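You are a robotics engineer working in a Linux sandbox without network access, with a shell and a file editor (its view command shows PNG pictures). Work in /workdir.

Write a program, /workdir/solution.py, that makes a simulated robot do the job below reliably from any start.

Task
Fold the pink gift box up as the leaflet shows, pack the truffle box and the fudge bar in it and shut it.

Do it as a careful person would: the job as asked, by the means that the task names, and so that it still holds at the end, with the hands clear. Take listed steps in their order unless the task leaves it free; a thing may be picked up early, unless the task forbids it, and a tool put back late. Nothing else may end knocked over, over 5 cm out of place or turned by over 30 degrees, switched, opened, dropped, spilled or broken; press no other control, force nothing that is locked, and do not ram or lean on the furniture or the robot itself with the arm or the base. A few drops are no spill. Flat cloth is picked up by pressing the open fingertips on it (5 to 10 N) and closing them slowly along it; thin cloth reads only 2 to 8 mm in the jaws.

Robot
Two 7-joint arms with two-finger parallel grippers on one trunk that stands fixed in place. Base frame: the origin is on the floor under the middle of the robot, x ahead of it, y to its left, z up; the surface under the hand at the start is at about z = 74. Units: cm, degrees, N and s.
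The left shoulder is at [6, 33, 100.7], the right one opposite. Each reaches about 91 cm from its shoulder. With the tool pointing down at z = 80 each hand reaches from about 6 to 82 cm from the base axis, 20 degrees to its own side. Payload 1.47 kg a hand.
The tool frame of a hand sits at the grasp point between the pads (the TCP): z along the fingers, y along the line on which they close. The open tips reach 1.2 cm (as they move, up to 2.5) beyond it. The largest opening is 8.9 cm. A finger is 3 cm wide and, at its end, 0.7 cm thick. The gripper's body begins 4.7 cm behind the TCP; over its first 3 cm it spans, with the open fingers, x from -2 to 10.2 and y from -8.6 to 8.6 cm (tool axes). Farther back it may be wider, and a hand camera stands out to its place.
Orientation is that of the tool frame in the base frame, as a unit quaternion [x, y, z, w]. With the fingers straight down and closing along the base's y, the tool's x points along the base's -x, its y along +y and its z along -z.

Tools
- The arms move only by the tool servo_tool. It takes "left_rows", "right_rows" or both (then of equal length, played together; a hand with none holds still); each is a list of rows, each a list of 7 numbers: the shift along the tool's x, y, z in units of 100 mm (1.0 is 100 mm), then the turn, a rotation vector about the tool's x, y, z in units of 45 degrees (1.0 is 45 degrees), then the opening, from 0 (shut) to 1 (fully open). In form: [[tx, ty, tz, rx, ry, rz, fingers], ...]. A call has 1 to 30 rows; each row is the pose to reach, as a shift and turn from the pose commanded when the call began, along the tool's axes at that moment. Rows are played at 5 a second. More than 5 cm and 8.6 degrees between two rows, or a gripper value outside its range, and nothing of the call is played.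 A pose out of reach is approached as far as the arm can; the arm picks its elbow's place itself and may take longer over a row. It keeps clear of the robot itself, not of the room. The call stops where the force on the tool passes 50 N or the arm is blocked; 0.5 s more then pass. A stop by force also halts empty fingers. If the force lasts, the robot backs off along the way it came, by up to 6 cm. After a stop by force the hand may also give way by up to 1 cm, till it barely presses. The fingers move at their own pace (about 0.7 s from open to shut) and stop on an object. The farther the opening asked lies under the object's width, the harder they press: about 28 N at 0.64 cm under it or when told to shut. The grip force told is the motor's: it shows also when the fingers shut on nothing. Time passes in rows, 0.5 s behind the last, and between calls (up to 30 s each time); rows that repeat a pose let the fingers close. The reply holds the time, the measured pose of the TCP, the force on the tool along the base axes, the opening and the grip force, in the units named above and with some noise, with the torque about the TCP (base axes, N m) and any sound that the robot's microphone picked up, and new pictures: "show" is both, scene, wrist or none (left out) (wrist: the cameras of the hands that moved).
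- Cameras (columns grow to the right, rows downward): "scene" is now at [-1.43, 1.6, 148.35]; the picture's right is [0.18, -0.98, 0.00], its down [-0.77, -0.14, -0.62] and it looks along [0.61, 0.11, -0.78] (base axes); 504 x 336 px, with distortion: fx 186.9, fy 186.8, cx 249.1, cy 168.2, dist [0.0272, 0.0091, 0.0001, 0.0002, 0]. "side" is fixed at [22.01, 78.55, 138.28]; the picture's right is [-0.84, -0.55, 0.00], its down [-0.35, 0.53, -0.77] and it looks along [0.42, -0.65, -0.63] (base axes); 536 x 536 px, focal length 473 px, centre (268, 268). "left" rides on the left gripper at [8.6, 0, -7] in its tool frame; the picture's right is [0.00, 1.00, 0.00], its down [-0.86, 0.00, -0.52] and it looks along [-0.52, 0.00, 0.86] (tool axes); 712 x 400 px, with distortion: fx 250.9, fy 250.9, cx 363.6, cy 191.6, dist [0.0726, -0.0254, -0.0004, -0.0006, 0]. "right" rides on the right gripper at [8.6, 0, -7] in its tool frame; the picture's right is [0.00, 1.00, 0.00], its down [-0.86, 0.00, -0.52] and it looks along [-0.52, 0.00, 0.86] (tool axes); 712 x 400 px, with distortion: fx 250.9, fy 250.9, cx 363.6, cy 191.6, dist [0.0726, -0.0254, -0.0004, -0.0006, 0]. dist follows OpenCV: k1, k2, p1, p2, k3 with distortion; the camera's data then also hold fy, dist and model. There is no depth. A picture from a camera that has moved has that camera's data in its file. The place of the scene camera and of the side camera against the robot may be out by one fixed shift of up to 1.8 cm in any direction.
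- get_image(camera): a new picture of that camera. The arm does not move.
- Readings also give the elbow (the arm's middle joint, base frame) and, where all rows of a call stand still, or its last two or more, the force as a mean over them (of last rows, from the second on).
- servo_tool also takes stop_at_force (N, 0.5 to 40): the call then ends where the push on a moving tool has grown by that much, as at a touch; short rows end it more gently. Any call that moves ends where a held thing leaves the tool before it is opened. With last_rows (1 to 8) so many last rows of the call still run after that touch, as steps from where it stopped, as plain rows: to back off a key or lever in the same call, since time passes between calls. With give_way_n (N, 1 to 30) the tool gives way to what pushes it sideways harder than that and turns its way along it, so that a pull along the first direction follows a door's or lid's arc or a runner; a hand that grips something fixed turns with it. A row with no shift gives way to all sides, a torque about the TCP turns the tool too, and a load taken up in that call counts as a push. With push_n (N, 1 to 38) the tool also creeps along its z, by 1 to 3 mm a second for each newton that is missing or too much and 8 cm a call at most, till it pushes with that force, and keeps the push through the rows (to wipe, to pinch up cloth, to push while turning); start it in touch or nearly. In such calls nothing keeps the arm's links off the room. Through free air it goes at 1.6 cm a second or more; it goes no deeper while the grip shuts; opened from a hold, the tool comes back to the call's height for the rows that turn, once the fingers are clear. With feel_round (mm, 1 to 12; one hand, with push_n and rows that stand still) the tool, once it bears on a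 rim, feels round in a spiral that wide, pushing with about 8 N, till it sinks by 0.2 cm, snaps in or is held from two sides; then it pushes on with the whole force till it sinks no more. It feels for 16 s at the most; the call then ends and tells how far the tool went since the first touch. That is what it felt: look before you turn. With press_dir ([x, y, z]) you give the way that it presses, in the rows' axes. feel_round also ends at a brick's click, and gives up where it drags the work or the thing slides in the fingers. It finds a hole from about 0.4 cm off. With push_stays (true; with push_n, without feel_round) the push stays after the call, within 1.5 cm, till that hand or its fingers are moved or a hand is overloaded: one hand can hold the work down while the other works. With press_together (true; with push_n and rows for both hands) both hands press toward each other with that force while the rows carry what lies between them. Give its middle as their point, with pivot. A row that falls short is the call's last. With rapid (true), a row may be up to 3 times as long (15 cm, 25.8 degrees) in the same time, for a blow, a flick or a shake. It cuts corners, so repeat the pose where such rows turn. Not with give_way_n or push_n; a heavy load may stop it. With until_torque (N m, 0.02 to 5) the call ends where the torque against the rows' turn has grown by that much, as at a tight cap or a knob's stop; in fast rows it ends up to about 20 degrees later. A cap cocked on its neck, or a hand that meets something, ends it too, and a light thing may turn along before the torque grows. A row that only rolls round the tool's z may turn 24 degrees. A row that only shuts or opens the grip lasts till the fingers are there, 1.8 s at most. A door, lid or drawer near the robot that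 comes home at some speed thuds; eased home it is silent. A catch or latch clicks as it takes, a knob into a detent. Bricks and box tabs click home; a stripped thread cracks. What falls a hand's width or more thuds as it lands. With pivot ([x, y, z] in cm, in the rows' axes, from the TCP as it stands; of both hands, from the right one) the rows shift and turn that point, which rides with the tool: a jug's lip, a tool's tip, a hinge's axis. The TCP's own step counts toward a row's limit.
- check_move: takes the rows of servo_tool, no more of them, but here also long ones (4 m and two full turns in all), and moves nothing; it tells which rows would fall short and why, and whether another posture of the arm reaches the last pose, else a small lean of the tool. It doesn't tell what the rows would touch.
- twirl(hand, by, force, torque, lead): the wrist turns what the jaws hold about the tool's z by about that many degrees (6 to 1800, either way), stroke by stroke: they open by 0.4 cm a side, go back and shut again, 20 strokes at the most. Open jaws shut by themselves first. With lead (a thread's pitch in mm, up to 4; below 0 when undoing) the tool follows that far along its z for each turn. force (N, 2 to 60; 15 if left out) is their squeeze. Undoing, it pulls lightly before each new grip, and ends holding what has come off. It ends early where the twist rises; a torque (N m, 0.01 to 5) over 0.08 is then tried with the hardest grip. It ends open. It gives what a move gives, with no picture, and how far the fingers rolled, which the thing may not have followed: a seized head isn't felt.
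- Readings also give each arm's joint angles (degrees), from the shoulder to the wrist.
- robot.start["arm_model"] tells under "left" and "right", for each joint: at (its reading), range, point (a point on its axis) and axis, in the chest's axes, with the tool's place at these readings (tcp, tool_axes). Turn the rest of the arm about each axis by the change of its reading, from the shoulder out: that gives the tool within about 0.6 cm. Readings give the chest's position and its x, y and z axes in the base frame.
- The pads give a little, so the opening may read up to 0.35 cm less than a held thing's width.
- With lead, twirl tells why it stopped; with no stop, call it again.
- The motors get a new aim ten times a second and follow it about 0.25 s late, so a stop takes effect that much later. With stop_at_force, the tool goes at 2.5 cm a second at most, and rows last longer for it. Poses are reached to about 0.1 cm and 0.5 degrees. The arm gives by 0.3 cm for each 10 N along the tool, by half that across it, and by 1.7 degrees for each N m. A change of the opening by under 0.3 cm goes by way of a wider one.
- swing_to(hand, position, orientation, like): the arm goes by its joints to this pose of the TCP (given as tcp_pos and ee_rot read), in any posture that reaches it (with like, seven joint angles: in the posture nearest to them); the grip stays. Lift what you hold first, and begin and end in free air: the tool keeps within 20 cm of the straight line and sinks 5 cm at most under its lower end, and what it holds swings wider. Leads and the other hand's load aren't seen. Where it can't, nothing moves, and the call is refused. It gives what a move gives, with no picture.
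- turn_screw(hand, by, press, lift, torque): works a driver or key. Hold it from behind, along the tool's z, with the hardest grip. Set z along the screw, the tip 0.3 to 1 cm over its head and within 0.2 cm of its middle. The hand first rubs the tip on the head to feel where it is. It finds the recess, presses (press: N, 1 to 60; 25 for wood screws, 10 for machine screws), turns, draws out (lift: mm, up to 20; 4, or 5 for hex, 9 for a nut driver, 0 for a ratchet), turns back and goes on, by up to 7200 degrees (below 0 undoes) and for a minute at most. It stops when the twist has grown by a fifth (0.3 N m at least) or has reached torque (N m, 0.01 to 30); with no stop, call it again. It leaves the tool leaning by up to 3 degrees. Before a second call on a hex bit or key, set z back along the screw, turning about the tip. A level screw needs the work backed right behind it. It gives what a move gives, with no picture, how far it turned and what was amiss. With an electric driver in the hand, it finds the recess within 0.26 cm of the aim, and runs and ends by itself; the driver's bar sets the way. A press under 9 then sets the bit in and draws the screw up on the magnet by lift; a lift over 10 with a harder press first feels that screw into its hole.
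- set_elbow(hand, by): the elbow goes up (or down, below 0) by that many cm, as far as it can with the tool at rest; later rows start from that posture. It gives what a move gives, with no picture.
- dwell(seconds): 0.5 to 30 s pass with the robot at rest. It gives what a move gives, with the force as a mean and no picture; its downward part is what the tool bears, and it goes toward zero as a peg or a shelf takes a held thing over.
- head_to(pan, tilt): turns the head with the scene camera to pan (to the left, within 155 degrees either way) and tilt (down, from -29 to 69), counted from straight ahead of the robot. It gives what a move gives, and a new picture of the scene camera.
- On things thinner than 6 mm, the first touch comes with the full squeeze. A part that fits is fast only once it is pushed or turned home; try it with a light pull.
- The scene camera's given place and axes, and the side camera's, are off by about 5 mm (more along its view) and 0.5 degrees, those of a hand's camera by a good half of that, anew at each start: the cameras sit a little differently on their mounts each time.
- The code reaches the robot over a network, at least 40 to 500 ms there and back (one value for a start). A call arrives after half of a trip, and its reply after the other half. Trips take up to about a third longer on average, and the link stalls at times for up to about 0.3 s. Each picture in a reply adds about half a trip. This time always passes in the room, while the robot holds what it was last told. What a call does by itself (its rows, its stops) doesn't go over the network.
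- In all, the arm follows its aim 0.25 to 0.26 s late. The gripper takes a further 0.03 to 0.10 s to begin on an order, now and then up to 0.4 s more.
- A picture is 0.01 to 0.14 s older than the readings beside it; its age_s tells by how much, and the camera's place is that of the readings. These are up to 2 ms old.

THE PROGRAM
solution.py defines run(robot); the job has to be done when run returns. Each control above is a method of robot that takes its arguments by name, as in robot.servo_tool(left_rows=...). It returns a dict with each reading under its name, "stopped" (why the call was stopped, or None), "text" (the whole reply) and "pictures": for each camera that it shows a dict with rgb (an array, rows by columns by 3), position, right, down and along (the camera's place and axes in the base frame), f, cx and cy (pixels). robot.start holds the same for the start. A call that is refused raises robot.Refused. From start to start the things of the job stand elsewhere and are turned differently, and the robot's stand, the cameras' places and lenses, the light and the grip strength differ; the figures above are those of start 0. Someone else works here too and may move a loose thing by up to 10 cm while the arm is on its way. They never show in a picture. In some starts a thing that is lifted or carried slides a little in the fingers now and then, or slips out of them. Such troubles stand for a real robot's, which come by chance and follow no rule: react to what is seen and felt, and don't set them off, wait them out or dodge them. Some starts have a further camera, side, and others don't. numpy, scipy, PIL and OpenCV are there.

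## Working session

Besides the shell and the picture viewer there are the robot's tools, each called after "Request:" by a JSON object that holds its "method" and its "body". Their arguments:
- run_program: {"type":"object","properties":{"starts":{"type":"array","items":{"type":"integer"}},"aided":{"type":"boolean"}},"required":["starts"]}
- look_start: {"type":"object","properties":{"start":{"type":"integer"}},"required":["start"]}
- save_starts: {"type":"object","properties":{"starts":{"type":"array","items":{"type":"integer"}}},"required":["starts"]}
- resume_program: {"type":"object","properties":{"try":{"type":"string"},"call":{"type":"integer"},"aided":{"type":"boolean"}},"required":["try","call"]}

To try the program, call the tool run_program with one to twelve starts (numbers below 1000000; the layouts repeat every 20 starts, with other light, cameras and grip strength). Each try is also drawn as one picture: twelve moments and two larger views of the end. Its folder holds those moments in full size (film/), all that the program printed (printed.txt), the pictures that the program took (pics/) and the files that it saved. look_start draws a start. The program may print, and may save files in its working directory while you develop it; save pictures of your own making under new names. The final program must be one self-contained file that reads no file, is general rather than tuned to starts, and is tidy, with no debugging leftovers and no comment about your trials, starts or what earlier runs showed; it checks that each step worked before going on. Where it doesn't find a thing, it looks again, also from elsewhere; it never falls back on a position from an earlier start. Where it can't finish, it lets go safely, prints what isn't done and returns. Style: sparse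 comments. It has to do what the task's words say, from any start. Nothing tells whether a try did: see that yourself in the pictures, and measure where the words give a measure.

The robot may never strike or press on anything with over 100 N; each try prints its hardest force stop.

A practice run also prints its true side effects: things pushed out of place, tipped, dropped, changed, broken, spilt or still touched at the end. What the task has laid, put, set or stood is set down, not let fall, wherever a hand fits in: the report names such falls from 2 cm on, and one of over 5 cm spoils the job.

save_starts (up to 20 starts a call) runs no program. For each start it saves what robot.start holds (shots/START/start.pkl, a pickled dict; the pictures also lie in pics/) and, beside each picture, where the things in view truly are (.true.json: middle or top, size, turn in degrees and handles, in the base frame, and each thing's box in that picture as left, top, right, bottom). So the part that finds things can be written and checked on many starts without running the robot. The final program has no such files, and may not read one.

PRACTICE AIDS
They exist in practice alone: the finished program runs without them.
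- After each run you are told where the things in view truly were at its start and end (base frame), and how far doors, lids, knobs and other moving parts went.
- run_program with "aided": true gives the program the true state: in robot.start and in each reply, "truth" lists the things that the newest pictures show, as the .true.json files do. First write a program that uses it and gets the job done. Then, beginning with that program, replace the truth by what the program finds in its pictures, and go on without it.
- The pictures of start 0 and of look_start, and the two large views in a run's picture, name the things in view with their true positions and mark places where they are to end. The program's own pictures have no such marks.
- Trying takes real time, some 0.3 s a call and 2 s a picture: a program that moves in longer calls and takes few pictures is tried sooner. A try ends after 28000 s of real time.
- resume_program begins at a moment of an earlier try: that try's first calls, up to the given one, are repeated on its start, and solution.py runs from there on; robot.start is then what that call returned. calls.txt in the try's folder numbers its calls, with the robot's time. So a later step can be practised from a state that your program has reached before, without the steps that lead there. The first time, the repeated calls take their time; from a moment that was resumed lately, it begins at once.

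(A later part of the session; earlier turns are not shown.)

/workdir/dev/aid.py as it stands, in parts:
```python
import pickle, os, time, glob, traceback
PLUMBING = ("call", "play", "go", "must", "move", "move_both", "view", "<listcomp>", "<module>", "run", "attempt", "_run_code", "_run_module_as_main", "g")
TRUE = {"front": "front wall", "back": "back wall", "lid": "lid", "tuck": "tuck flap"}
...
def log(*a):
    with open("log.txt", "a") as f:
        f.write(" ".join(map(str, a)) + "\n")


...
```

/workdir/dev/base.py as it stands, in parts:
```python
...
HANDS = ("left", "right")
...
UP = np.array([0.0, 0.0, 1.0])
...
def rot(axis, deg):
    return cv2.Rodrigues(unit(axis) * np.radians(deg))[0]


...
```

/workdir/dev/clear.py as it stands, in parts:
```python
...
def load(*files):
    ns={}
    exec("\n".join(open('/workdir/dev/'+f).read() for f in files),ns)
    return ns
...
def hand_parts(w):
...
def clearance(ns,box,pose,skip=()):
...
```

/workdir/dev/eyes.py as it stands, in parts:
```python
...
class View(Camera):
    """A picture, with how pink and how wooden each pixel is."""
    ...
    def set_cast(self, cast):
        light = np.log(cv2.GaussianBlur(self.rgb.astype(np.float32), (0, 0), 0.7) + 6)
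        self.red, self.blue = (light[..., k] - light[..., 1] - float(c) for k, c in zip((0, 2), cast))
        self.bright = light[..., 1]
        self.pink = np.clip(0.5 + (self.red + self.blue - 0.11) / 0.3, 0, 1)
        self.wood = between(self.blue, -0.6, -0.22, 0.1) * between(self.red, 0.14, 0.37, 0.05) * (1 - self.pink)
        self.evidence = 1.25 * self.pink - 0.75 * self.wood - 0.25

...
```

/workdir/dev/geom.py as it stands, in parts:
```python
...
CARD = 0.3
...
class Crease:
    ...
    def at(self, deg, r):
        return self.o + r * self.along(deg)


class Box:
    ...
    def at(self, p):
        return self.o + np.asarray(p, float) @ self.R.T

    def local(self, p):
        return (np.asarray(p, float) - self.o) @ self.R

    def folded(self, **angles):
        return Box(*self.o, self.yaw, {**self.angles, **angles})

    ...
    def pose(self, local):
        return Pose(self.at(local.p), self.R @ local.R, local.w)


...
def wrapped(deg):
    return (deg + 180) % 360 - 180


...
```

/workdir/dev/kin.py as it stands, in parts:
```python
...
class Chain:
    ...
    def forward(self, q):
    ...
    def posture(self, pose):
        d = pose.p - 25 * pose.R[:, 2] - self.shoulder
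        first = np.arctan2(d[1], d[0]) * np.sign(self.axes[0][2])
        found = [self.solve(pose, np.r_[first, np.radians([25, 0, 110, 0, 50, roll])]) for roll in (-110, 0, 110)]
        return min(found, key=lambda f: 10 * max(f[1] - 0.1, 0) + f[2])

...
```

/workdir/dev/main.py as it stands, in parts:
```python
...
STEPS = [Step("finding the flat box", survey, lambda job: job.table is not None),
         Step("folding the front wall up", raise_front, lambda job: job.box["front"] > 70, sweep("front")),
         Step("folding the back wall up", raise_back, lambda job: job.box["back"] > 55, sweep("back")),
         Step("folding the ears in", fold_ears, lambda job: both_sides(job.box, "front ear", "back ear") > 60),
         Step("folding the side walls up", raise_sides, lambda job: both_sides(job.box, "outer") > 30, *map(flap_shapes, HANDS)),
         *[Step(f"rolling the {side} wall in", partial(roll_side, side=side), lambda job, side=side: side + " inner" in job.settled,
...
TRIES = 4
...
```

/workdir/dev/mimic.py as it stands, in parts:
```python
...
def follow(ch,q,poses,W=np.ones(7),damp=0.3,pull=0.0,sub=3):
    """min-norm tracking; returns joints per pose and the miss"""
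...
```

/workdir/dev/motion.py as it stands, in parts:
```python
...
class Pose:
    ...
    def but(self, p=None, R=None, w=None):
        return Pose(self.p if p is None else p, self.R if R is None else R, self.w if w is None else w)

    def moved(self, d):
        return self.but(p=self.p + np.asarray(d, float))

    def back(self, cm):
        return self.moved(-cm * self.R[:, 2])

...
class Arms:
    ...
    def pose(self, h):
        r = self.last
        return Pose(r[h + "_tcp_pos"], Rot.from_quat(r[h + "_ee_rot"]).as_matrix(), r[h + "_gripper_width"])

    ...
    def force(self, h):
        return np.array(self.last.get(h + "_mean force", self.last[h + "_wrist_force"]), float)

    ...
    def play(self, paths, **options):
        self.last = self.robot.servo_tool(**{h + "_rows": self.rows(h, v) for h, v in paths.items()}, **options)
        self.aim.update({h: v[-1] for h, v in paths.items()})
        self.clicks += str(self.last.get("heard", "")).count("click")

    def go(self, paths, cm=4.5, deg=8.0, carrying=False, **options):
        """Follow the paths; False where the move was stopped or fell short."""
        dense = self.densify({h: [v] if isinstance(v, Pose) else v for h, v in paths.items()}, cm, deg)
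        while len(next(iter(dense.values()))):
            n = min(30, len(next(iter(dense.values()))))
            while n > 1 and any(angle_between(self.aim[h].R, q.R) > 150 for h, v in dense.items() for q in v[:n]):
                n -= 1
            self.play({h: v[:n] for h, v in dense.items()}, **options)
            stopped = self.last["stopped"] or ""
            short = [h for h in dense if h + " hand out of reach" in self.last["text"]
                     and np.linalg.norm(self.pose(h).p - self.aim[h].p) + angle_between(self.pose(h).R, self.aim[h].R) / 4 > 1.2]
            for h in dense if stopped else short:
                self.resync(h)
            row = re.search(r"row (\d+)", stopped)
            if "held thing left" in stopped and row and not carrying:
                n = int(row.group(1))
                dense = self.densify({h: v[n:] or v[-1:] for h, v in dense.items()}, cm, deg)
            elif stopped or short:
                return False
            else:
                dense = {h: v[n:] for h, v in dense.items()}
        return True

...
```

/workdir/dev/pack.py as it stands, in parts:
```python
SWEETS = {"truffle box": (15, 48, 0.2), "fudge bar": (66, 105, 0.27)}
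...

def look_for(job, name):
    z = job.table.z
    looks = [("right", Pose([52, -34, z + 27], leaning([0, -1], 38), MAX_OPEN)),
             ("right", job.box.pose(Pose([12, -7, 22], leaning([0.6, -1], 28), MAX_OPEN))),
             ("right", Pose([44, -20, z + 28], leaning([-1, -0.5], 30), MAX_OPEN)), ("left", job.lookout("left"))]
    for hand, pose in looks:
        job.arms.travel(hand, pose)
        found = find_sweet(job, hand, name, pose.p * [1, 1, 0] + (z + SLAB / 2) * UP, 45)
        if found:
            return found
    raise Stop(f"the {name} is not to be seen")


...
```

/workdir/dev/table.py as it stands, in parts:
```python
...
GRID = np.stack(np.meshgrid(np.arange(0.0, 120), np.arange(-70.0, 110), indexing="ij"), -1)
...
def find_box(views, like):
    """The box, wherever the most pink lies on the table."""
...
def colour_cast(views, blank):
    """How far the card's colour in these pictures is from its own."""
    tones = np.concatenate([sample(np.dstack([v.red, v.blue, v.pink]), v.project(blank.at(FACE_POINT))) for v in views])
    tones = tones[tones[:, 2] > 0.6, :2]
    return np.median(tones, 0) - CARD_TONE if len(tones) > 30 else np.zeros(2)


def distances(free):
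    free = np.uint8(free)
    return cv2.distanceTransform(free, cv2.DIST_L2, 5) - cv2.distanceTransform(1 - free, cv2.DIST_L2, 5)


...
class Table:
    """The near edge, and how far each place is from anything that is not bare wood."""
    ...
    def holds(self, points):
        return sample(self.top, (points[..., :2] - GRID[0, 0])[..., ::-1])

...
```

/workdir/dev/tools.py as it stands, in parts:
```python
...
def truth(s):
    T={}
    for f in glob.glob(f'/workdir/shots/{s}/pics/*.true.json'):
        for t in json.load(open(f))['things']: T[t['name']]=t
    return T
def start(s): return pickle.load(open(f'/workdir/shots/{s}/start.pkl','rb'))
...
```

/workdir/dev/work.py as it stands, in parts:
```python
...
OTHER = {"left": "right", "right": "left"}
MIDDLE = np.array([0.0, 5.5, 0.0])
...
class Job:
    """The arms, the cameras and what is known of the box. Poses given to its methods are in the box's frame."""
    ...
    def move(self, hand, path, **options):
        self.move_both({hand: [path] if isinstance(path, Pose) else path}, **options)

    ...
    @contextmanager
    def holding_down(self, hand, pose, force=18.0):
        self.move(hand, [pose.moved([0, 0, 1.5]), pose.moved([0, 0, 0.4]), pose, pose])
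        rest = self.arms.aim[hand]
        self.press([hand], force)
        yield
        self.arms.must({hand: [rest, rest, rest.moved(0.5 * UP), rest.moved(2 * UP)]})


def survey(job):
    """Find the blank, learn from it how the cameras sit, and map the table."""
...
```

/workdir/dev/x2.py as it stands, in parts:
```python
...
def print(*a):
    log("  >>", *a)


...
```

```bash
cd /workdir/dev; cat mimic.py tools.py t5.py t8.py clear.py lg
```

```text
from tools import *
from clear import load
ns=load('base.py','kin.py','motion.py'); globals().update(ns)
def moves(run):
    f=open(sorted(glob.glob('/workdir/runs/%s*'%run))[-1]+'/moves.pkl','rb'); out=[]
    while True:
        try: out.append(pickle.load(f))
        except EOFError: return out
def follow(ch,q,poses,W=np.ones(7),damp=0.3,pull=0.0,sub=3):
    """min-norm tracking; returns joints per pose and the miss"""
    Q=[];M=[]; scale=np.array([1,1,1,20,20,20.])
    for pose in poses:
        for k in range(sub+3):
            p,R,J,_=ch.forward(q); err=np.r_[pose.p-p,Rot.from_matrix(pose.R@R.T).as_rotvec()]*scale/max(1,sub-k)
            w=W.copy()
            for _ in range(3):
                Jw=J*scale[:,None]*w; d=w*(Jw.T@np.linalg.solve(Jw@Jw.T+damp*np.eye(6),err))
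                over=((q+d>ch.hi)|(q+d<ch.lo))&(w>0)
                if not over.any(): break
                w=w*~over
            q=np.clip(q+np.clip(d,-.5,.5),ch.lo,ch.hi)
        p,R,_,_=ch.forward(q); Q.append(q); M.append(np.linalg.norm(pose.p-p)+angle_between(R,pose.R)/3)
    return np.array(Q),np.array(M)
if __name__=='__main__':
    st=start(7); CH={h:Chain(st,h) for h in HANDS}; M=moves(sys.argv[1]); cases=[]
    for a,b in zip(M,M[1:]):
        for h in HANDS:
            rows=b[2].get(h+'_rows')
            if not rows or b[3]['stopped']: continue
            q0,q1=np.radians(a[3][h+'_joint angles']),np.radians(b[3][h+'_joint angles'])
            if np.abs(q1-q0).max()<0.3: continue
            p,R,_,_=CH[h].forward(q0)
            cases.append((b[0],h,q0,q1,[Pose(p+R@np.array(r[:3])*10,R@Rot.from_rotvec(np.radians(45)*np.array(r[3:6])).as_matrix(),0) for r in rows]))
    for W in ([1]*7,[.5,.5,.5,1,1,1,1],[.3,.3,.3,.5,1,1,1],[1,1,.3,1,1,1,1]):
        E=[]
        for n,h,q0,q1,P in cases:
            Q,m=follow(CH[h],q0,P,np.array(W,float)); E.append(np.degrees(np.abs(Q[-1]-q1).max()))
        print(W,'median %.1f'%np.median(E),' '.join('%d:%.0f'%(c[0],e) for c,e in zip(cases,E) if e>12))
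import json,pickle,glob,os,sys
sys.path.insert(0,'/workdir/dev')
from base import *
def load_cam(png):
    d=json.load(open(png[:-4]+'.json')); d['rgb']=cv2.imread(png)[:,:,::-1].copy(); return Camera(d)
def truth(s):
    T={}
    for f in glob.glob(f'/workdir/shots/{s}/pics/*.true.json'):
        for t in json.load(open(f))['things']: T[t['name']]=t
    return T
def start(s): return pickle.load(open(f'/workdir/shots/{s}/start.pkl','rb'))
def save(name,rgb,scale=1):
    if scale!=1: rgb=cv2.resize(rgb,None,fx=scale,fy=scale,interpolation=cv2.INTER_CUBIC if scale>1 else cv2.INTER_AREA)
    cv2.imwrite('/workdir/pics/'+name,rgb[:,:,::-1])
def ortho(cam,o,ex,ey,w,h,res):
    u,v=np.meshgrid(np.arange(0,w,res),np.arange(0,h,res))
    P=np.array(o)+u[...,None]*np.array(ex)+v[...,None]*np.array(ey)
    uv=cam.project(P).astype(np.float32)
    return cv2.remap(cam.rgb,uv[...,0],uv[...,1],cv2.INTER_CUBIC)
def montage(ims,cols):
    h=max(i.shape[0] for i in ims); w=max(i.shape[1] for i in ims)
    rows=(len(ims)+cols-1)//cols
    W=np.zeros((h*rows,w*cols,3),np.uint8)
    for k,i in enumerate(ims): W[(k//cols)*h:(k//cols)*h+i.shape[0],(k%cols)*w:(k%cols)*w+i.shape[1]]=i
    return W
from tools import *
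from clear import load
import time
ns=load('base.py','kin.py','motion.py','geom.py','eyes.py','table.py','work.py','walls.py','sides.py',*sys.argv[1:]); globals().update(ns)
np.set_printoptions(precision=1,suppress=True,linewidth=200)
class R: pass
def fmt(b): return '(%.0f,%.0f,%.0f)'%(*b.o[:2],b.yaw)
for s in range(20):
    r=R(); r.start=start(s); job=Job(r)
    V=[View(n,p,np.zeros(6)) for n,p in r.start['pictures'].items() if n!='side']
    job.box=find_box(V,Box(0,0,74,0))
    for v in V: v.set_cast(colour_cast([v],job.box))
    job.table=T=Table(V,job.box,job.arms.chain)
    f=glob.glob('/workdir/runs/039_start%d/survey.pkl'%s)
    if f and s not in (1,3,6):
        d=pickle.load(open(f[0],'rb')); T.free=d['free']; T.edge=d['edge']; T.low,T.high=(distances(T.free|(GRID[...,0]<T.edge+k)) for k in (3,48))
    out='%2d edge %.0f %s'%(s,T.edge,fmt(job.box)); t=time.time(); P=[]
    for st in [front_stage(job),back_stage(),side_stage()]+([lid_stage()] if 'lid_stage' in ns else []):
        g,_=T.best_place(st,job.box); out+=' | %s %.1f'%(fmt(g),T.cost(st,g.o[None],g.yaw)[0]); P.append(g)
    pair,way=plan_drag(job,P[0]); out+=' drag %s'%(fmt(way[-1]) if way else None)
    SH=[dict(front=88),dict(front=88,back=60),dict(front=88,back=88,**latched('left'),**latched('right'))]
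    for a,b in zip(P,P[1:]):
        job.box=a.folded(**SH.pop(0)); g,way=plan_carry(job,b,CARRY_GRIPS); rim=outline(job.box); out+=' %s%d,%d,n%d,b%.0f,r%.1f'%(g.hand[0],g.u,g.lean,len(way)-1,np.linalg.norm(way[len(way)//2].o-(way[0].o+way[-1].o)/2),T.room(np.array([w.at(rim) for w in way])).min())
    print(out,'%.1fs'%(time.time()-t))
from tools import *
from clear import load
ns=load('base.py','kin.py','motion.py','geom.py','eyes.py','table.py','work.py','walls.py','sides.py','pack.py','lid.py'); globals().update(ns)
ns['POSTURE'][:]=[0,0.05,3.0,0,0.02,0,0]
class R: pass
def places():
    out=[]
    for s in range(20):
        r=R(); r.start=start(s); job=Job(r)
        V=[View(n,p,np.zeros(6)) for n,p in r.start['pictures'].items() if n!='side']
        job.box=find_box(V,Box(0,0,74,0))
        for v in V: v.set_cast(colour_cast([v],job.box))
        job.table=T=Table(V,job.box,job.arms.chain)
        f=glob.glob('/workdir/runs/039_start%d/survey.pkl'%s)
        if f and s not in (1,3,6):
            d=pickle.load(open(f[0],'rb')); T.free=d['free']; T.edge=d['edge']; T.low,T.high=(distances(T.free|(GRID[...,0]<T.edge+k)) for k in (3,48))
        out.append([(*g.o[:2],g.yaw) for g in (T.best_place(st,job.box)[0] for st in (front_stage(job),back_stage(),side_stage(),lid_stage()))])
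    return out
def paths(k):
    if k==0: return [('scoopF','right',wall_scoop('front')[0]),('front','right',front_path()[0]),('holdF','left',[standing(0,0.5,leaning([0,1],40))])]
    if k==1: return [('scoopB','left',wall_scoop('back')[0]),('back','left',back_path(24)[0]),('holds','right',[BASE_HOLD,FLAP_HOLD])]
    if k==2:
        b=BLANK.folded(front=88,back=60); c=b.folded(back=90); P=[('lidgrip','left',[LID_GRIP.pose(b),LID_GRIP.pose(c)])]
        for h in HANDS:
            t,r=roll_path(c,h)
            P+=[('be',h,ear_path(b,h,'back')),('fe',h,ear_path(b,h,'front')),('scoop',h,side_scoop(h)[0]),('roll',h,t+r),('grip',h,[FRONT_GRIP[h].pose(b)])]
        return P+[('put','right',[on_sweet(np.array([u,0,z]),[0,-1]) for u,z in ((3,9),(-3,9),(-3,0))])]
    b=BLANK.folded(front=90,back=89)
    return [('wing',h,[on_wing(b,h,*a) for a in ((0,0),(0,50),(0,98),(15,98),(32,89))+(((56,89),) if h=='right' else ())]) for h in HANDS]+[('tuck','right',[on_tuck(b,*a) for a in ((36,0),(36,50),(36,95),(68,52))]),('stop','left',[backstop(b)]),('steer','right',[steering(b,*r) for r in TUCKING])]
def check(chain,box,path):
    path=path[::max(1,len(path)//7)]+path[-1:]
    q,m,c=chain.posture(box.pose(path[0])); Q=[q];M=[m]
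    for p in path[1:]:
        q,m,c=chain.solve(box.pose(p),q,14); Q.append(q);M.append(m)
    Q=np.degrees(Q); out=[]
    if max(M)>0.3: out.append('miss%.1f'%max(M))
    if Q[:,5].min()<18: out.append('j6=%d'%Q[:,5].min())
    if Q[:,3].min()<35: out.append('j4=%d'%Q[:,3].min())
    if np.abs(Q[:,4]).max()>150: out.append('j5=%d'%np.abs(Q[:,4]).max())
    if np.abs(Q[:,6]).max()>170: out.append('j7')
    return out
if __name__=='__main__':
    if 'p' in sys.argv or not os.path.exists('/tmp/places.pkl'): pickle.dump(places(),open('/tmp/places.pkl','wb'))
    PL=pickle.load(open('/tmp/places.pkl','rb')); st=start(7); ch={h:Chain(st,h) for h in HANDS}
    for k in map(int,sys.argv[1]):
        seen=[]
        for s,p in enumerate(PL):
            if any(np.abs(np.subtract(p[k],o)).max()<2.5 for o in seen): continue
            seen.append(p[k]); box=Box(*p[k][:2],74,p[k][2])
            print(k,s,np.round(p[k]).astype(int).tolist(),' '.join('%s-%s:%s'%(n,h[0],','.join(o)) for n,h,pa in paths(k) for o in [check(ch[h],box,pa)] if o))
"""offline: hand vs panels clearance, and IK along paths"""
import pickle,sys
def load(*files):
    ns={}
    exec("\n".join(open('/workdir/dev/'+f).read() for f in files),ns)
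    return ns
import numpy as np, cv2
def boxpts(x,y,z,step=0.45):
    ax=[np.linspace(a,b,max(2,int(abs(b-a)/step)+2)) for a,b in (x,y,z)]
    g=np.stack(np.meshgrid(*ax,indexing='ij'),-1)
    m=np.zeros(g.shape[:3],bool); m[[0,-1]]=True; m[:,[0,-1]]=True; m[:,:,[0,-1]]=True
    return g[m]
def hand_parts(w):
    r=float(np.interp(w,[0,2,4,6,7.5,8.9],[2.55,2.53,2.42,2.1,1.75,1.25]))
    P={}
    Y=np.interp(w,[0,4.5,8.9],[5.2,7.3,8.7]); Z=np.interp(w,[0,4.5,8.9],[-3.8,-5.2,-7])
    for s,n in ((1,'+'),(-1,'-')):
        P['pad'+n]=np.r_[boxpts((-1.55,1.55),(w/2,w/2+.7),(r-4.2,r)),boxpts((-1.1,1.1),(w/2+.7,w/2+1.35),(r-4.2,r-1))]*[1,s,1]
        line=[(w/2+1.35,r-4.2),(w/2+2.0,r-5.2),(Y,Z),(Y,Z-1.2),(5.2,-8.5)]; inner=[(w/2+.2,r-4.2),(max(w/2-2,.3),-4.7)]
        L=np.concatenate([np.linspace(a,b,7) for l in (line,inner) for a,b in zip(l,l[1:])])
        P['link'+n]=np.array([(x,s*y,z) for x in (-1.4,0,1.4) for y,z in L])
    P['body']=np.r_[boxpts((-2.6,2.6),(-5.2,5.2),(-9,-4.7),.9),boxpts((-3.6,3.6),(-5.2,5.2),(-15.5,-9),1.2),boxpts((-5.8,-3.4),(-2,2),(-12.2,-8.3),1)]
    P['cam']=np.r_[boxpts((7.4,11),(-1.4,1.4),(-10,-6.7),.8),np.linspace((3.7,0,-12),(8,0,-9.5),6)]
    a=np.linspace(0,6.28,16)
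    P['wrist']=np.array([(rr*np.cos(t),rr*np.sin(t),z) for z,rr in ((-16,4),(-19,4),(-22,5),(-26,5.5),(-30,5.5)) for t in a])
    return P
def poly_dist(pts,poly):
    poly=np.array(poly,float); a=poly; b=np.roll(poly,-1,0); d=b-a
    t=np.clip(((pts[:,None]-a)*d).sum(-1)/(d*d).sum(-1),0,1)
    dist=np.linalg.norm(pts[:,None]-a-t[...,None]*d,axis=-1).min(1)
    y=pts[:,1:2]; cross=((a[:,1]>y)!=(b[:,1]>y))&(pts[:,0:1]<a[:,0]+(y-a[:,1])*d[:,0]/np.where(d[:,1]==0,1e-9,d[:,1]))
    return np.where(cross.sum(1)%2==1,-dist,dist)
def clearance(ns,box,pose,skip=()):
    out={}
    for part,P in hand_parts(pose.w).items():
        W=pose.p+P@pose.R.T
        out[part,'table']=W[:,2].min()
        for name,(_,_,_,shape) in ns['PANELS'].items():
            if name in skip: continue
            R,t=box.placing(name); q=(W-t)@R
            dz=np.abs(q[:,2]-.15)-.15
            near=dz<2
            if not near.any(): continue
            d=poly_dist(q[near,:2],shape)
            out[part,name]=np.hypot(np.maximum(d,0),np.maximum(dz[near],0)).min()
    return out
def report(ns,items,limit=0.8,skip=()):
    """items: (tag, box, pose)"""
    for tag,box,pose in items:
        c=clearance(ns,box,pose,skip)
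        print(tag,'w%.1f'%pose.w,' '.join('%s/%s:%.1f'%(a,''.join(x[0] for x in b.split()) if ' ' in b else b,v) for (a,b),v in sorted(c.items(),key=lambda k:k[1]) if v<limit))
START=pickle.load(open('/workdir/shots/7/start.pkl','rb'))
def ik(ns,hand,box,path):
    ch=ns['Chain'](START,hand); q,m,c=ch.posture(box.pose(path[0])); Q=[q];M=[m]
    for p in path[1:]:
        q,m,c=ch.solve(box.pose(p),q,15); Q.append(q);M.append(m)
    Q=np.degrees(Q)
    return 'miss %.1f  lo %s hi %s'%(max(M),np.round(Q.min(0)).astype(int).tolist(),np.round(Q.max(0)).astype(int).tolist())
def between(a,b):
    from scipy.spatial import cKDTree
    A,B=[p.p+np.concatenate(list(hand_parts(p.w).values()))@p.R.T for p in (a,b)]
    return cKDTree(A).query(B)[0].min()
def sweep(ns,tag,box,poses,hand=None,other=None):
    dense=[a.towards(c,s) for a,c in zip(poses,poses[1:]) for s in np.linspace(0,1,6)]
    print(tag,[ (lambda m:'%.1f %s'%(m[1],'/'.join(m[0])))(min((min(clearance(ns,box,q).items(),key=lambda k:k[1]) for q in dense[6*i:6*i+6]),key=lambda k:k[1])) for i in range(len(poses)-1)])
    if other: print('   between %.1f'%min(between(q,other) for q in dense))
    if hand: print('  ',ik(ns,hand,box,dense))
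#!/bin/bash
cd /workdir/runs; n=${1:-1}; for d in $(ls -d */ | tail -$n); do echo "== $d"; sed -E 's/ e\[[^]]*\] a[0-9.]+//g' ${d}log.txt | cut -c1-${2:-220}; done
```

```bash
cd /workdir/dev; cat > dry.py <<'EOF'
"""kinematic dry run of the whole program; python3 dry.py [starts] [-v]"""
from tools import *
import traceback, time
from clear import load, hand_parts, clearance
from mimic import follow
from scipy.spatial import cKDTree
ns=load('base.py','kin.py','motion.py','geom.py','eyes.py','table.py','work.py','walls.py','sides.py','pack.py','lid.py','main.py'); globals().update(ns)
np.set_printoptions(precision=1,suppress=True,linewidth=200)
PLUMB=("call","play","go","must","move","move_both","view","<listcomp>","<module>","run","attempt","servo_tool","swing_to","note","where","check","dry","travel","swing","holding_down","__enter__","__exit__","_run","main")
def where(): return '<'.join(x.name for x in traceback.extract_stack()[::-1] if x.name not in PLUMB)[:34]
HP={}
def hand_pts(pose):
    k=round(pose.w)
    if k not in HP: HP[k]=np.concatenate(list(hand_parts(min(k,8.9)).values()))[::3]
    return pose.p+HP[k]@pose.R.T
class Fake:
    class Refused(Exception): pass
    def __init__(s,n):
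        s.start=start(n); s.T=truth(n); s.ch={h:Chain(s.start,h) for h in HANDS}; s.t=0; s.n=0; s.out=[]; s.log=[]
        s.q={h:np.radians(s.start[h+'_joint angles']) for h in HANDS}
        s.aim={h:Pose(*s.ch[h].forward(s.q[h])[:2],8.9) for h in HANDS}; s.holds={h:0.3 for h in HANDS}
        s.start={**s.start,**s.reply()}
    def reply(s,text='',stopped=None):
        r=dict(text=text,stopped=stopped,t=s.t)
        for h in HANDS:
            p,R,_,_=s.ch[h].forward(s.q[h])
            r.update({h+'_tcp_pos':p,h+'_ee_rot':Rot.from_matrix(R).as_quat(),h+'_gripper_width':max(s.aim[h].w,s.holds[h]),h+'_wrist_force':[0,0,0],h+'_joint angles':np.degrees(s.q[h])})
        return r
    def note(s,text): s.out.append('%d %s: %s'%(s.n,where(),text))
    def links(s,h,q):
        p,R,_,P=s.ch[h].forward(q); w=p-24.7*R[:,2]
        return np.concatenate([np.linspace(P[3],w,7),np.linspace(w,p-17*R[:,2],3)]),Pose(p,R,s.aim[h].w)
    def check(s,Q,free=False):
        n=max(len(v) for v in Q.values()); near=(99,); low={}; job=s.job
        for i in list(range(0,n,2))+[n-1]:
            L={h:s.links(h,Q[h][min(i,len(Q[h])-1)] if h in Q else s.q[h]) for h in HANDS}
            H={h:hand_pts(L[h][1]) for h in HANDS}
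            d=[np.linalg.norm(L['left'][0][:,None]-L['right'][0],axis=-1).min()-12]
            if np.linalg.norm(L['left'][1].p-L['right'][1].p)<45: d+=[cKDTree(H['left']).query(H['right'])[0].min()]
            d+=[np.linalg.norm(L[h][0][:,None]-H[OTHER[h]][::4],axis=-1).min()-6 for h in HANDS]
            near=min(near,(min(d),int(np.argmin(d))))
            for h in Q:
                A=L[h][0]; body=np.maximum(np.abs(A-[0,0,100])-[12,18,60],0)
                low[h,'body']=min(low.get((h,'body'),99),np.linalg.norm(body,axis=1).min()-6+0)
                for name,t in s.T.items():
                    if name.startswith('pink') or 'size' not in t: continue
                    if name in SWEETS and 'pack' in where(): continue
                    loc=(H[h]-t['centre'])@rot(UP,t.get('yaw',0))
                    low[h,name]=min(low.get((h,name),99),np.linalg.norm(np.maximum(np.abs(loc)-np.array(t['size'])/2,0),axis=1).min()+(1.5 if 'pack' in where() else 0))
                if free and job.box is not None and np.linalg.norm(L[h][1].p-job.box.at(MIDDLE))<45 and (free==2 or i>=n//3):
                    q=L[h][1]; c=clearance(ns,job.box,Pose(job.box.local(q.p),job.box.R.T@q.R,q.w)); k=min(c,key=c.get)
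                    if c[k]<(2.5 if free==2 else 0.7): low[h,'/'.join(k)]=min(low.get((h,'/'.join(k)),99),c[k]-(1 if free==2 else 0))
        if near[0]<2: s.note('ARMS %.1f (%d)'%near)
        bad=['%s:%s %.1f'%(k[0][0],k[1],v) for k,v in low.items() if v<1.5]
        if bad: s.note('NEAR '+', '.join(bad[:3]))
    def servo_tool(s,**k):
        s.n+=1; Q={}; text=''; w=where(); free=w.startswith(('park','hover','look_for','survey','pick_up'))
        for h in HANDS:
            rows=k.get(h+'_rows')
            if not rows: continue
            assert len(rows)<=30
            a=s.aim[h]; P=[Pose(a.p+a.R@np.array(r[:3])*10,a.R@Rot.from_rotvec(np.radians(45)*np.array(r[3:6])).as_matrix(),r[6]*8.9) for r in rows]
            Q[h],M=follow(s.ch[h],s.q[h],P,sub=2); D=np.degrees(np.vstack([s.q[h],Q[h]])); step=np.abs(np.diff(D,axis=0)); o=[]
            if M.max()>0.4: o.append('miss %.1f/%.1f'%(M.max(),M[-1]))
            if step.max()>(45 if free else 22): o.append('step j%d %d'%(step.max(0).argmax()+1,step.max()))
            lim=np.minimum(np.degrees(s.ch[h].hi)-D[1:],D[1:]-np.degrees(s.ch[h].lo)).min(0)
            if lim.min()<(1 if free else 5): o.append('limit j%d'%(lim.argmin()+1))
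            if not free and np.abs(D[:,5]).min()<10: o.append('j6~0')
            if not free and D[:,3].min()<30: o.append('j4=%d'%D[:,3].min())
            if o: s.note(h[0]+' '+' '.join(o)+' '+str(np.round(D[-1]).astype(int).tolist()))
            s.log.append((s.n,w,h,D))
            s.aim[h]=P[-1]
            if M[-1]>1.0: text+=h+' hand out of reach'; s.aim[h]=Pose(*s.ch[h].forward(Q[h][-1])[:2],P[-1].w)
        s.check(Q,free and not w.startswith('pick_up')); s.t+=0.2*len(next(iter(Q.values())))+0.8
        for h in Q: s.q[h]=Q[h][-1]
        return s.reply(text)
    def swing_to(s,hand,position,orientation,like=None):
        s.n+=1; h=hand; goal=Pose(position,Rot.from_quat(orientation).as_matrix(),s.aim[h].w); ch=s.ch[h]
        q0=np.radians(like) if like is not None else ch.posture(goal)[0]
        q,m=follow(ch,q0,[goal]*3); q=q[-1]
        Q=np.linspace(s.q[h],q,14); P=np.array([ch.forward(x)[0] for x in Q]); a,b=P[0],P[-1]
        k=np.clip((P-a)@(b-a)/max((b-a)@(b-a),1e-6),0,1); off=np.linalg.norm(P-a-k[:,None]*(b-a),axis=1).max(); sink=min(a[2],b[2])-P[:,2].min()
        s.log.append((s.n,'SWING '+where(),h,np.degrees(Q)))
        if m[-1]>0.5: s.note('swing refused %s miss %.1f'%(h,m[-1])); raise s.Refused('no')
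        if off>20 or sink>5: s.note('swing wide %s off %.0f sink %.0f'%(h,off,sink))
        s.check({h:Q},2); s.q[h]=q; s.aim[h]=goal; s.t+=3
        return s.reply()
def dry(n,verbose=False):
    r=Fake(n); job=r.job=Job(r); T=r.T
    V=[View(k,p,np.zeros(6)) for k,p in r.start['pictures'].items() if k!='side']
    blank=find_box(V,Box(0,0,74,0))
    for v in V: v.set_cast(colour_cast([v],blank))
    table=Table(V,blank,job.arms.chain)
    f=glob.glob('/workdir/runs/039_start%d/survey.pkl'%n)
    if f and n not in (1,3,6):
        d=pickle.load(open(f[0],'rb')); table.free=d['free']; table.edge=d['edge']; table.low,table.high=(distances(table.free|(GRID[...,0]<table.edge+k)) for k in (3,48))
    class J:
        def __init__(s,*a): pass
        def trusts(s,b): return True
    saved=dict(ns)
    def see(job,changed={},*shapes,**k):
        job.box=job.box.folded(**changed); r.t+=1
        if 'lid' in changed and changed['lid']==90: job.box=job.box.folded(tuck=89)
        return 0
    Job.see=see; Job.view=lambda job,name:V[0]
    Job.press=lambda job,hands,force:setattr(r,'t',r.t+4)
    def drag(job,pair,way):
        saved['drag'](job,pair,way); turn=wrapped(way[-1].yaw-way[0].yaw); yaw=way[-1].yaw-np.clip(0.375*turn,-15,15)
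        job.box=Box(*(way[-1].at(MIDDLE)-rot(UP,yaw)@MIDDLE),yaw); r.out.append('   drag -> (%.0f,%.0f,%.0f)'%(*job.box.o[:2],yaw))
    def latch(job,side,pose):
        job.move(side,[pose.but(w=0)]*3+[pose.moved(-UP)]+[pose.but(w=3.5)]*2+[pose.but(w=3.5).back(4)]); return True
    inside={}
    def find_sweet(job,hand,name,near,reach):
        if name in inside: return inside[name]
        if reach==3: return near,0
        return np.array(T[name]['centre'])-0.9*UP,T[name]['yaw']
    def touch_down(job,hand,pose):
        q=pose.moved(1.2*UP) if 'pick_up' in where() else pose
        job.arms.go({hand:q}); r.holds[hand]=4.4 if 'pick_up' in where() else 0.3
        return q
    def put_in(job,name,hand,taken,foot,u):
        saved['put_in'](job,name,hand,taken,foot,u); inside[name]=(job.box.at([u,0.3,CARD]),job.box.yaw+90); r.out.append('   %s by %s'%(name,hand))
    ns.update(drag=drag,latch=latch,find_sweet=find_sweet,touch_down=touch_down,put_in=put_in,Judge=J,find_box=lambda *a:blank,fit=lambda v,b,*a:b,colour_cast=lambda *a:np.zeros(2),Table=lambda *a:table,print=lambda *a:r.out.append('>> '+' '.join(a)),TRIES=1)
    places=[]
    try:
        for k,step in enumerate(STEPS):
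            ok=ns['attempt'](job,step); places.append('%d(%.0f,%.0f,%.0f)'%(k,*job.box.o[:2],job.box.yaw))
            if not ok: break
    finally: ns.update(saved)
    places=[b for a,b in zip(['']+places,places) if a[1:]!=b[1:]]
    print('== %d edge %.0f t=%.0f calls %d'%(n,table.edge,r.t,r.n),*places)
    for l in r.out:
        if verbose or not l.startswith('   '): print('  ',l)
    pickle.dump(r.log,open('/tmp/dry%d.pkl'%n,'wb'))
if __name__=='__main__':
    for n in [int(a) for a in sys.argv[1:] if a.isdigit()] or range(20): dry(n,'-v' in sys.argv)
EOF
python3 -c "
from tools import *
for k,t in truth(7).items():
    if not k.startswith('pink'): print(k,{a:t[a] for a in t if a in ('centre','size','yaw','top')})
"; time python3 dry.py 7 -v; nproc
```

```text
truffle box {'centre': [61.8, -11.3, 76.1], 'size': [10.5, 4.4, 1.8], 'yaw': 131.0}
fudge bar {'centre': [54.0, -19.0, 76.1], 'size': [10.5, 4.4, 1.8], 'yaw': 138.0}
marble slab {'centre': [57.9, -15.2, 74.6], 'size': [13.0, 25.0, 1.2], 'yaw': 135.0}
== 7 edge 28 t=602 calls 207 0(48,18,-86) 1(51,14,0) 3(49,20,-90) 9(51,13,-75)
   3 survey: NEAR r:body 1.4
   7 drag<drag<place_blank<raise_front: NEAR r:body 1.2
   8 drag<drag<place_blank<raise_front: r j6~0 [39, 20, 14, 133, 83, 3, -99]
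   8 drag<drag<place_blank<raise_front: NEAR r:body 0.4
   9 drag<drag<place_blank<raise_front: r j6~0 [38, 47, -7, 88, 47, 29, -73]
   9 drag<drag<place_blank<raise_front: NEAR r:body 0.6
   11 drag<drag<place_blank<raise_front: NEAR l:body -1.1
      drag -> (51,14,0)
   12 park<park_both<raise_front: NEAR l:body -3.0
   18 lift_flap<raise_front: NEAR r:body 0.9
   22 raise_front: ARMS 1.7 (1)
   23 raise_front: ARMS 1.7 (1)
   36 hover<raise_back: NEAR r:body -3.3
   37 raise_back: r step j7 28 j6~0 [64, 26, 4, 120, 130, 2, -135]
   37 raise_back: NEAR r:body -4.7
   41 raise_back: r j6~0 [59, 23, 11, 121, 124, -1, -130]
   41 raise_back: NEAR r:body -4.7
   43 park<park_both<raise_back: NEAR r:body -3.0
   47 bring<fold_ears: NEAR r:body -2.5
   48 leave<bring<fold_ears: NEAR r:body -2.5
   49 park<leave<bring<fold_ears: NEAR r:body -3.9
   55 fold_ears: r j6~0 [66, 37, -19, 106, 114, 9, -107]
   55 fold_ears: NEAR r:body -1.6
   56 fold_ears: r j6~0 [52, 33, -24, 111, 86, 42, -125]
   56 fold_ears: NEAR r:body -1.7
   57 park<fold_ears: NEAR r:body 1.0
   58 hover<fold_ears: NEAR r:body -2.7
   59 fold_ears: ARMS 1.6 (1)
   59 fold_ears: NEAR r:body -4.2
   60 fold_ears: NEAR r:body 1.3
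   61 park<fold_ears: NEAR r:body 1.5
   64 hover<approach<take<fold_ears: NEAR r:body 1.5
   65 take<fold_ears: NEAR r:body 0.4
   66 set<take<fold_ears: NEAR r:body 1.0
   71 hover<fold_ears: NEAR l:body -2.1
   72 fold_ears: ARMS 1.6 (1)
   72 fold_ears: NEAR l:body -1.5
   75 leave<fold_ears: NEAR r:body 1.0
   76 park<leave<fold_ears: NEAR r:body 0.3
   78 take<raise_sides: NEAR r:body 0.5
   79 set<take<raise_sides: r j6~0 [42, 28, 14, 119, 84, 7, -123]
   79 set<take<raise_sides: NEAR r:body 0.9
   88 set<raise_sides: r j6~0 [42, 28, 8, 116, 67, 22, -102]
   88 set<raise_sides: NEAR r:body 0.9
   90 park<leave<raise_sides: NEAR r:body 0.8
   96 raise_sides: NEAR r:body 1.2
   109 roll_side: r j6~0 [76, 30, -23, 102, 150, -19, -89]
   109 roll_side: NEAR r:body -5.3
   110 roll_side: NEAR r:body -5.3
   111 roll_side: NEAR r:body -2.9
   112 roll_side: NEAR r:body -2.1
   113 latch<roll_side: NEAR r:body -3.9
   114 park<roll_side: NEAR r:body -6.0
   115 park<roll_side: NEAR r:body -2.3
   119 hover<approach<take<roll_side: NEAR r:body 1.5
   120 take<roll_side: r j6~0 [34, 28, 20, 119, 70, 9, -109]
   121 set<take<roll_side: r j6~0 [34, 28, 20, 119, 70, 9, -110]
   125 roll_side: l j6~0 [-19, -2, 29, 153, 57, 10, -43]
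   126 roll_side: l step j5 42 j6~0 [-27, 3, 25, 155, -42, 1, 39]
   127 roll_side: l j6~0 [-27, 4, 24, 155, -44, 1, 41]
   128 latch<roll_side: l step j5 57 j6~0 [-20, -8, 27, 160, 9, 6, -1]
   132 leave<roll_side: r j6~0 [34, 28, 20, 119, 70, 9, -110]
   133 park<leave<roll_side: NEAR r:body 1.4
   142 put_in<put_in<pack: NEAR r:body -0.7
   143 put_in<put_in<pack: NEAR r:body 1.5
      truffle box by right
   146 park<park_both<pack: NEAR r:body -1.7
   147 park<park_both<pack: NEAR r:body 0.6
   155 put_in<put_in<pack: r step j1 23 j6~0 [108, 57, -67, 98, 40, 41, 35]
   155 put_in<put_in<pack: NEAR r:body -6.0
   156 put_in<put_in<pack: NEAR r:body -6.0
   157 touch_down<let_go<put_in<put_in<pa: NEAR r:body -6.0
   158 let_go<put_in<put_in<pack: NEAR r:body -6.0
      fudge bar by right
   159 park<park_both<pack: NEAR r:body -6.0
   160 park<park_both<pack: swing wide right off 18 sink 17
   160 park<park_both<pack: NEAR r:body -6.0, r:pad+/table 1.4
   162 hover<approach<take<bring<fold_win: NEAR r:body -0.4
   163 take<bring<fold_wings<close_up: NEAR r:body -0.2
   172 fold_wings<close_up: l j6~0 [-58, -47, 71, 157, -76, -17, 120]
   172 fold_wings<close_up: r j6~0 [105, 38, -74, 132, -51, -14, 88]
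   172 fold_wings<close_up: NEAR l:body -6.0, r:body -6.0
   173 fold_wings<close_up: l step j1 36 j6~0 [36, -22, -41, 146, -8, 44, 17]
   173 fold_wings<close_up: NEAR l:body -6.0
   174 fold_wings<close_up: r step j5 34 j6~0 [58, 18, -38, 109, 26, 53, -8]
   174 fold_wings<close_up: NEAR r:body -6.0
   178 park<park_both<fold_wings<close_up: NEAR r:body 1.4
   184 bend_tuck<close_up: NEAR r:fudge bar 1.5
   195 shut_lid<close_up: NEAR r:body -0.3
   196 shut_lid<close_up: NEAR r:body 0.6
2
real	0m19.754s
user	0m19.660s
sys	0m0.368s
```

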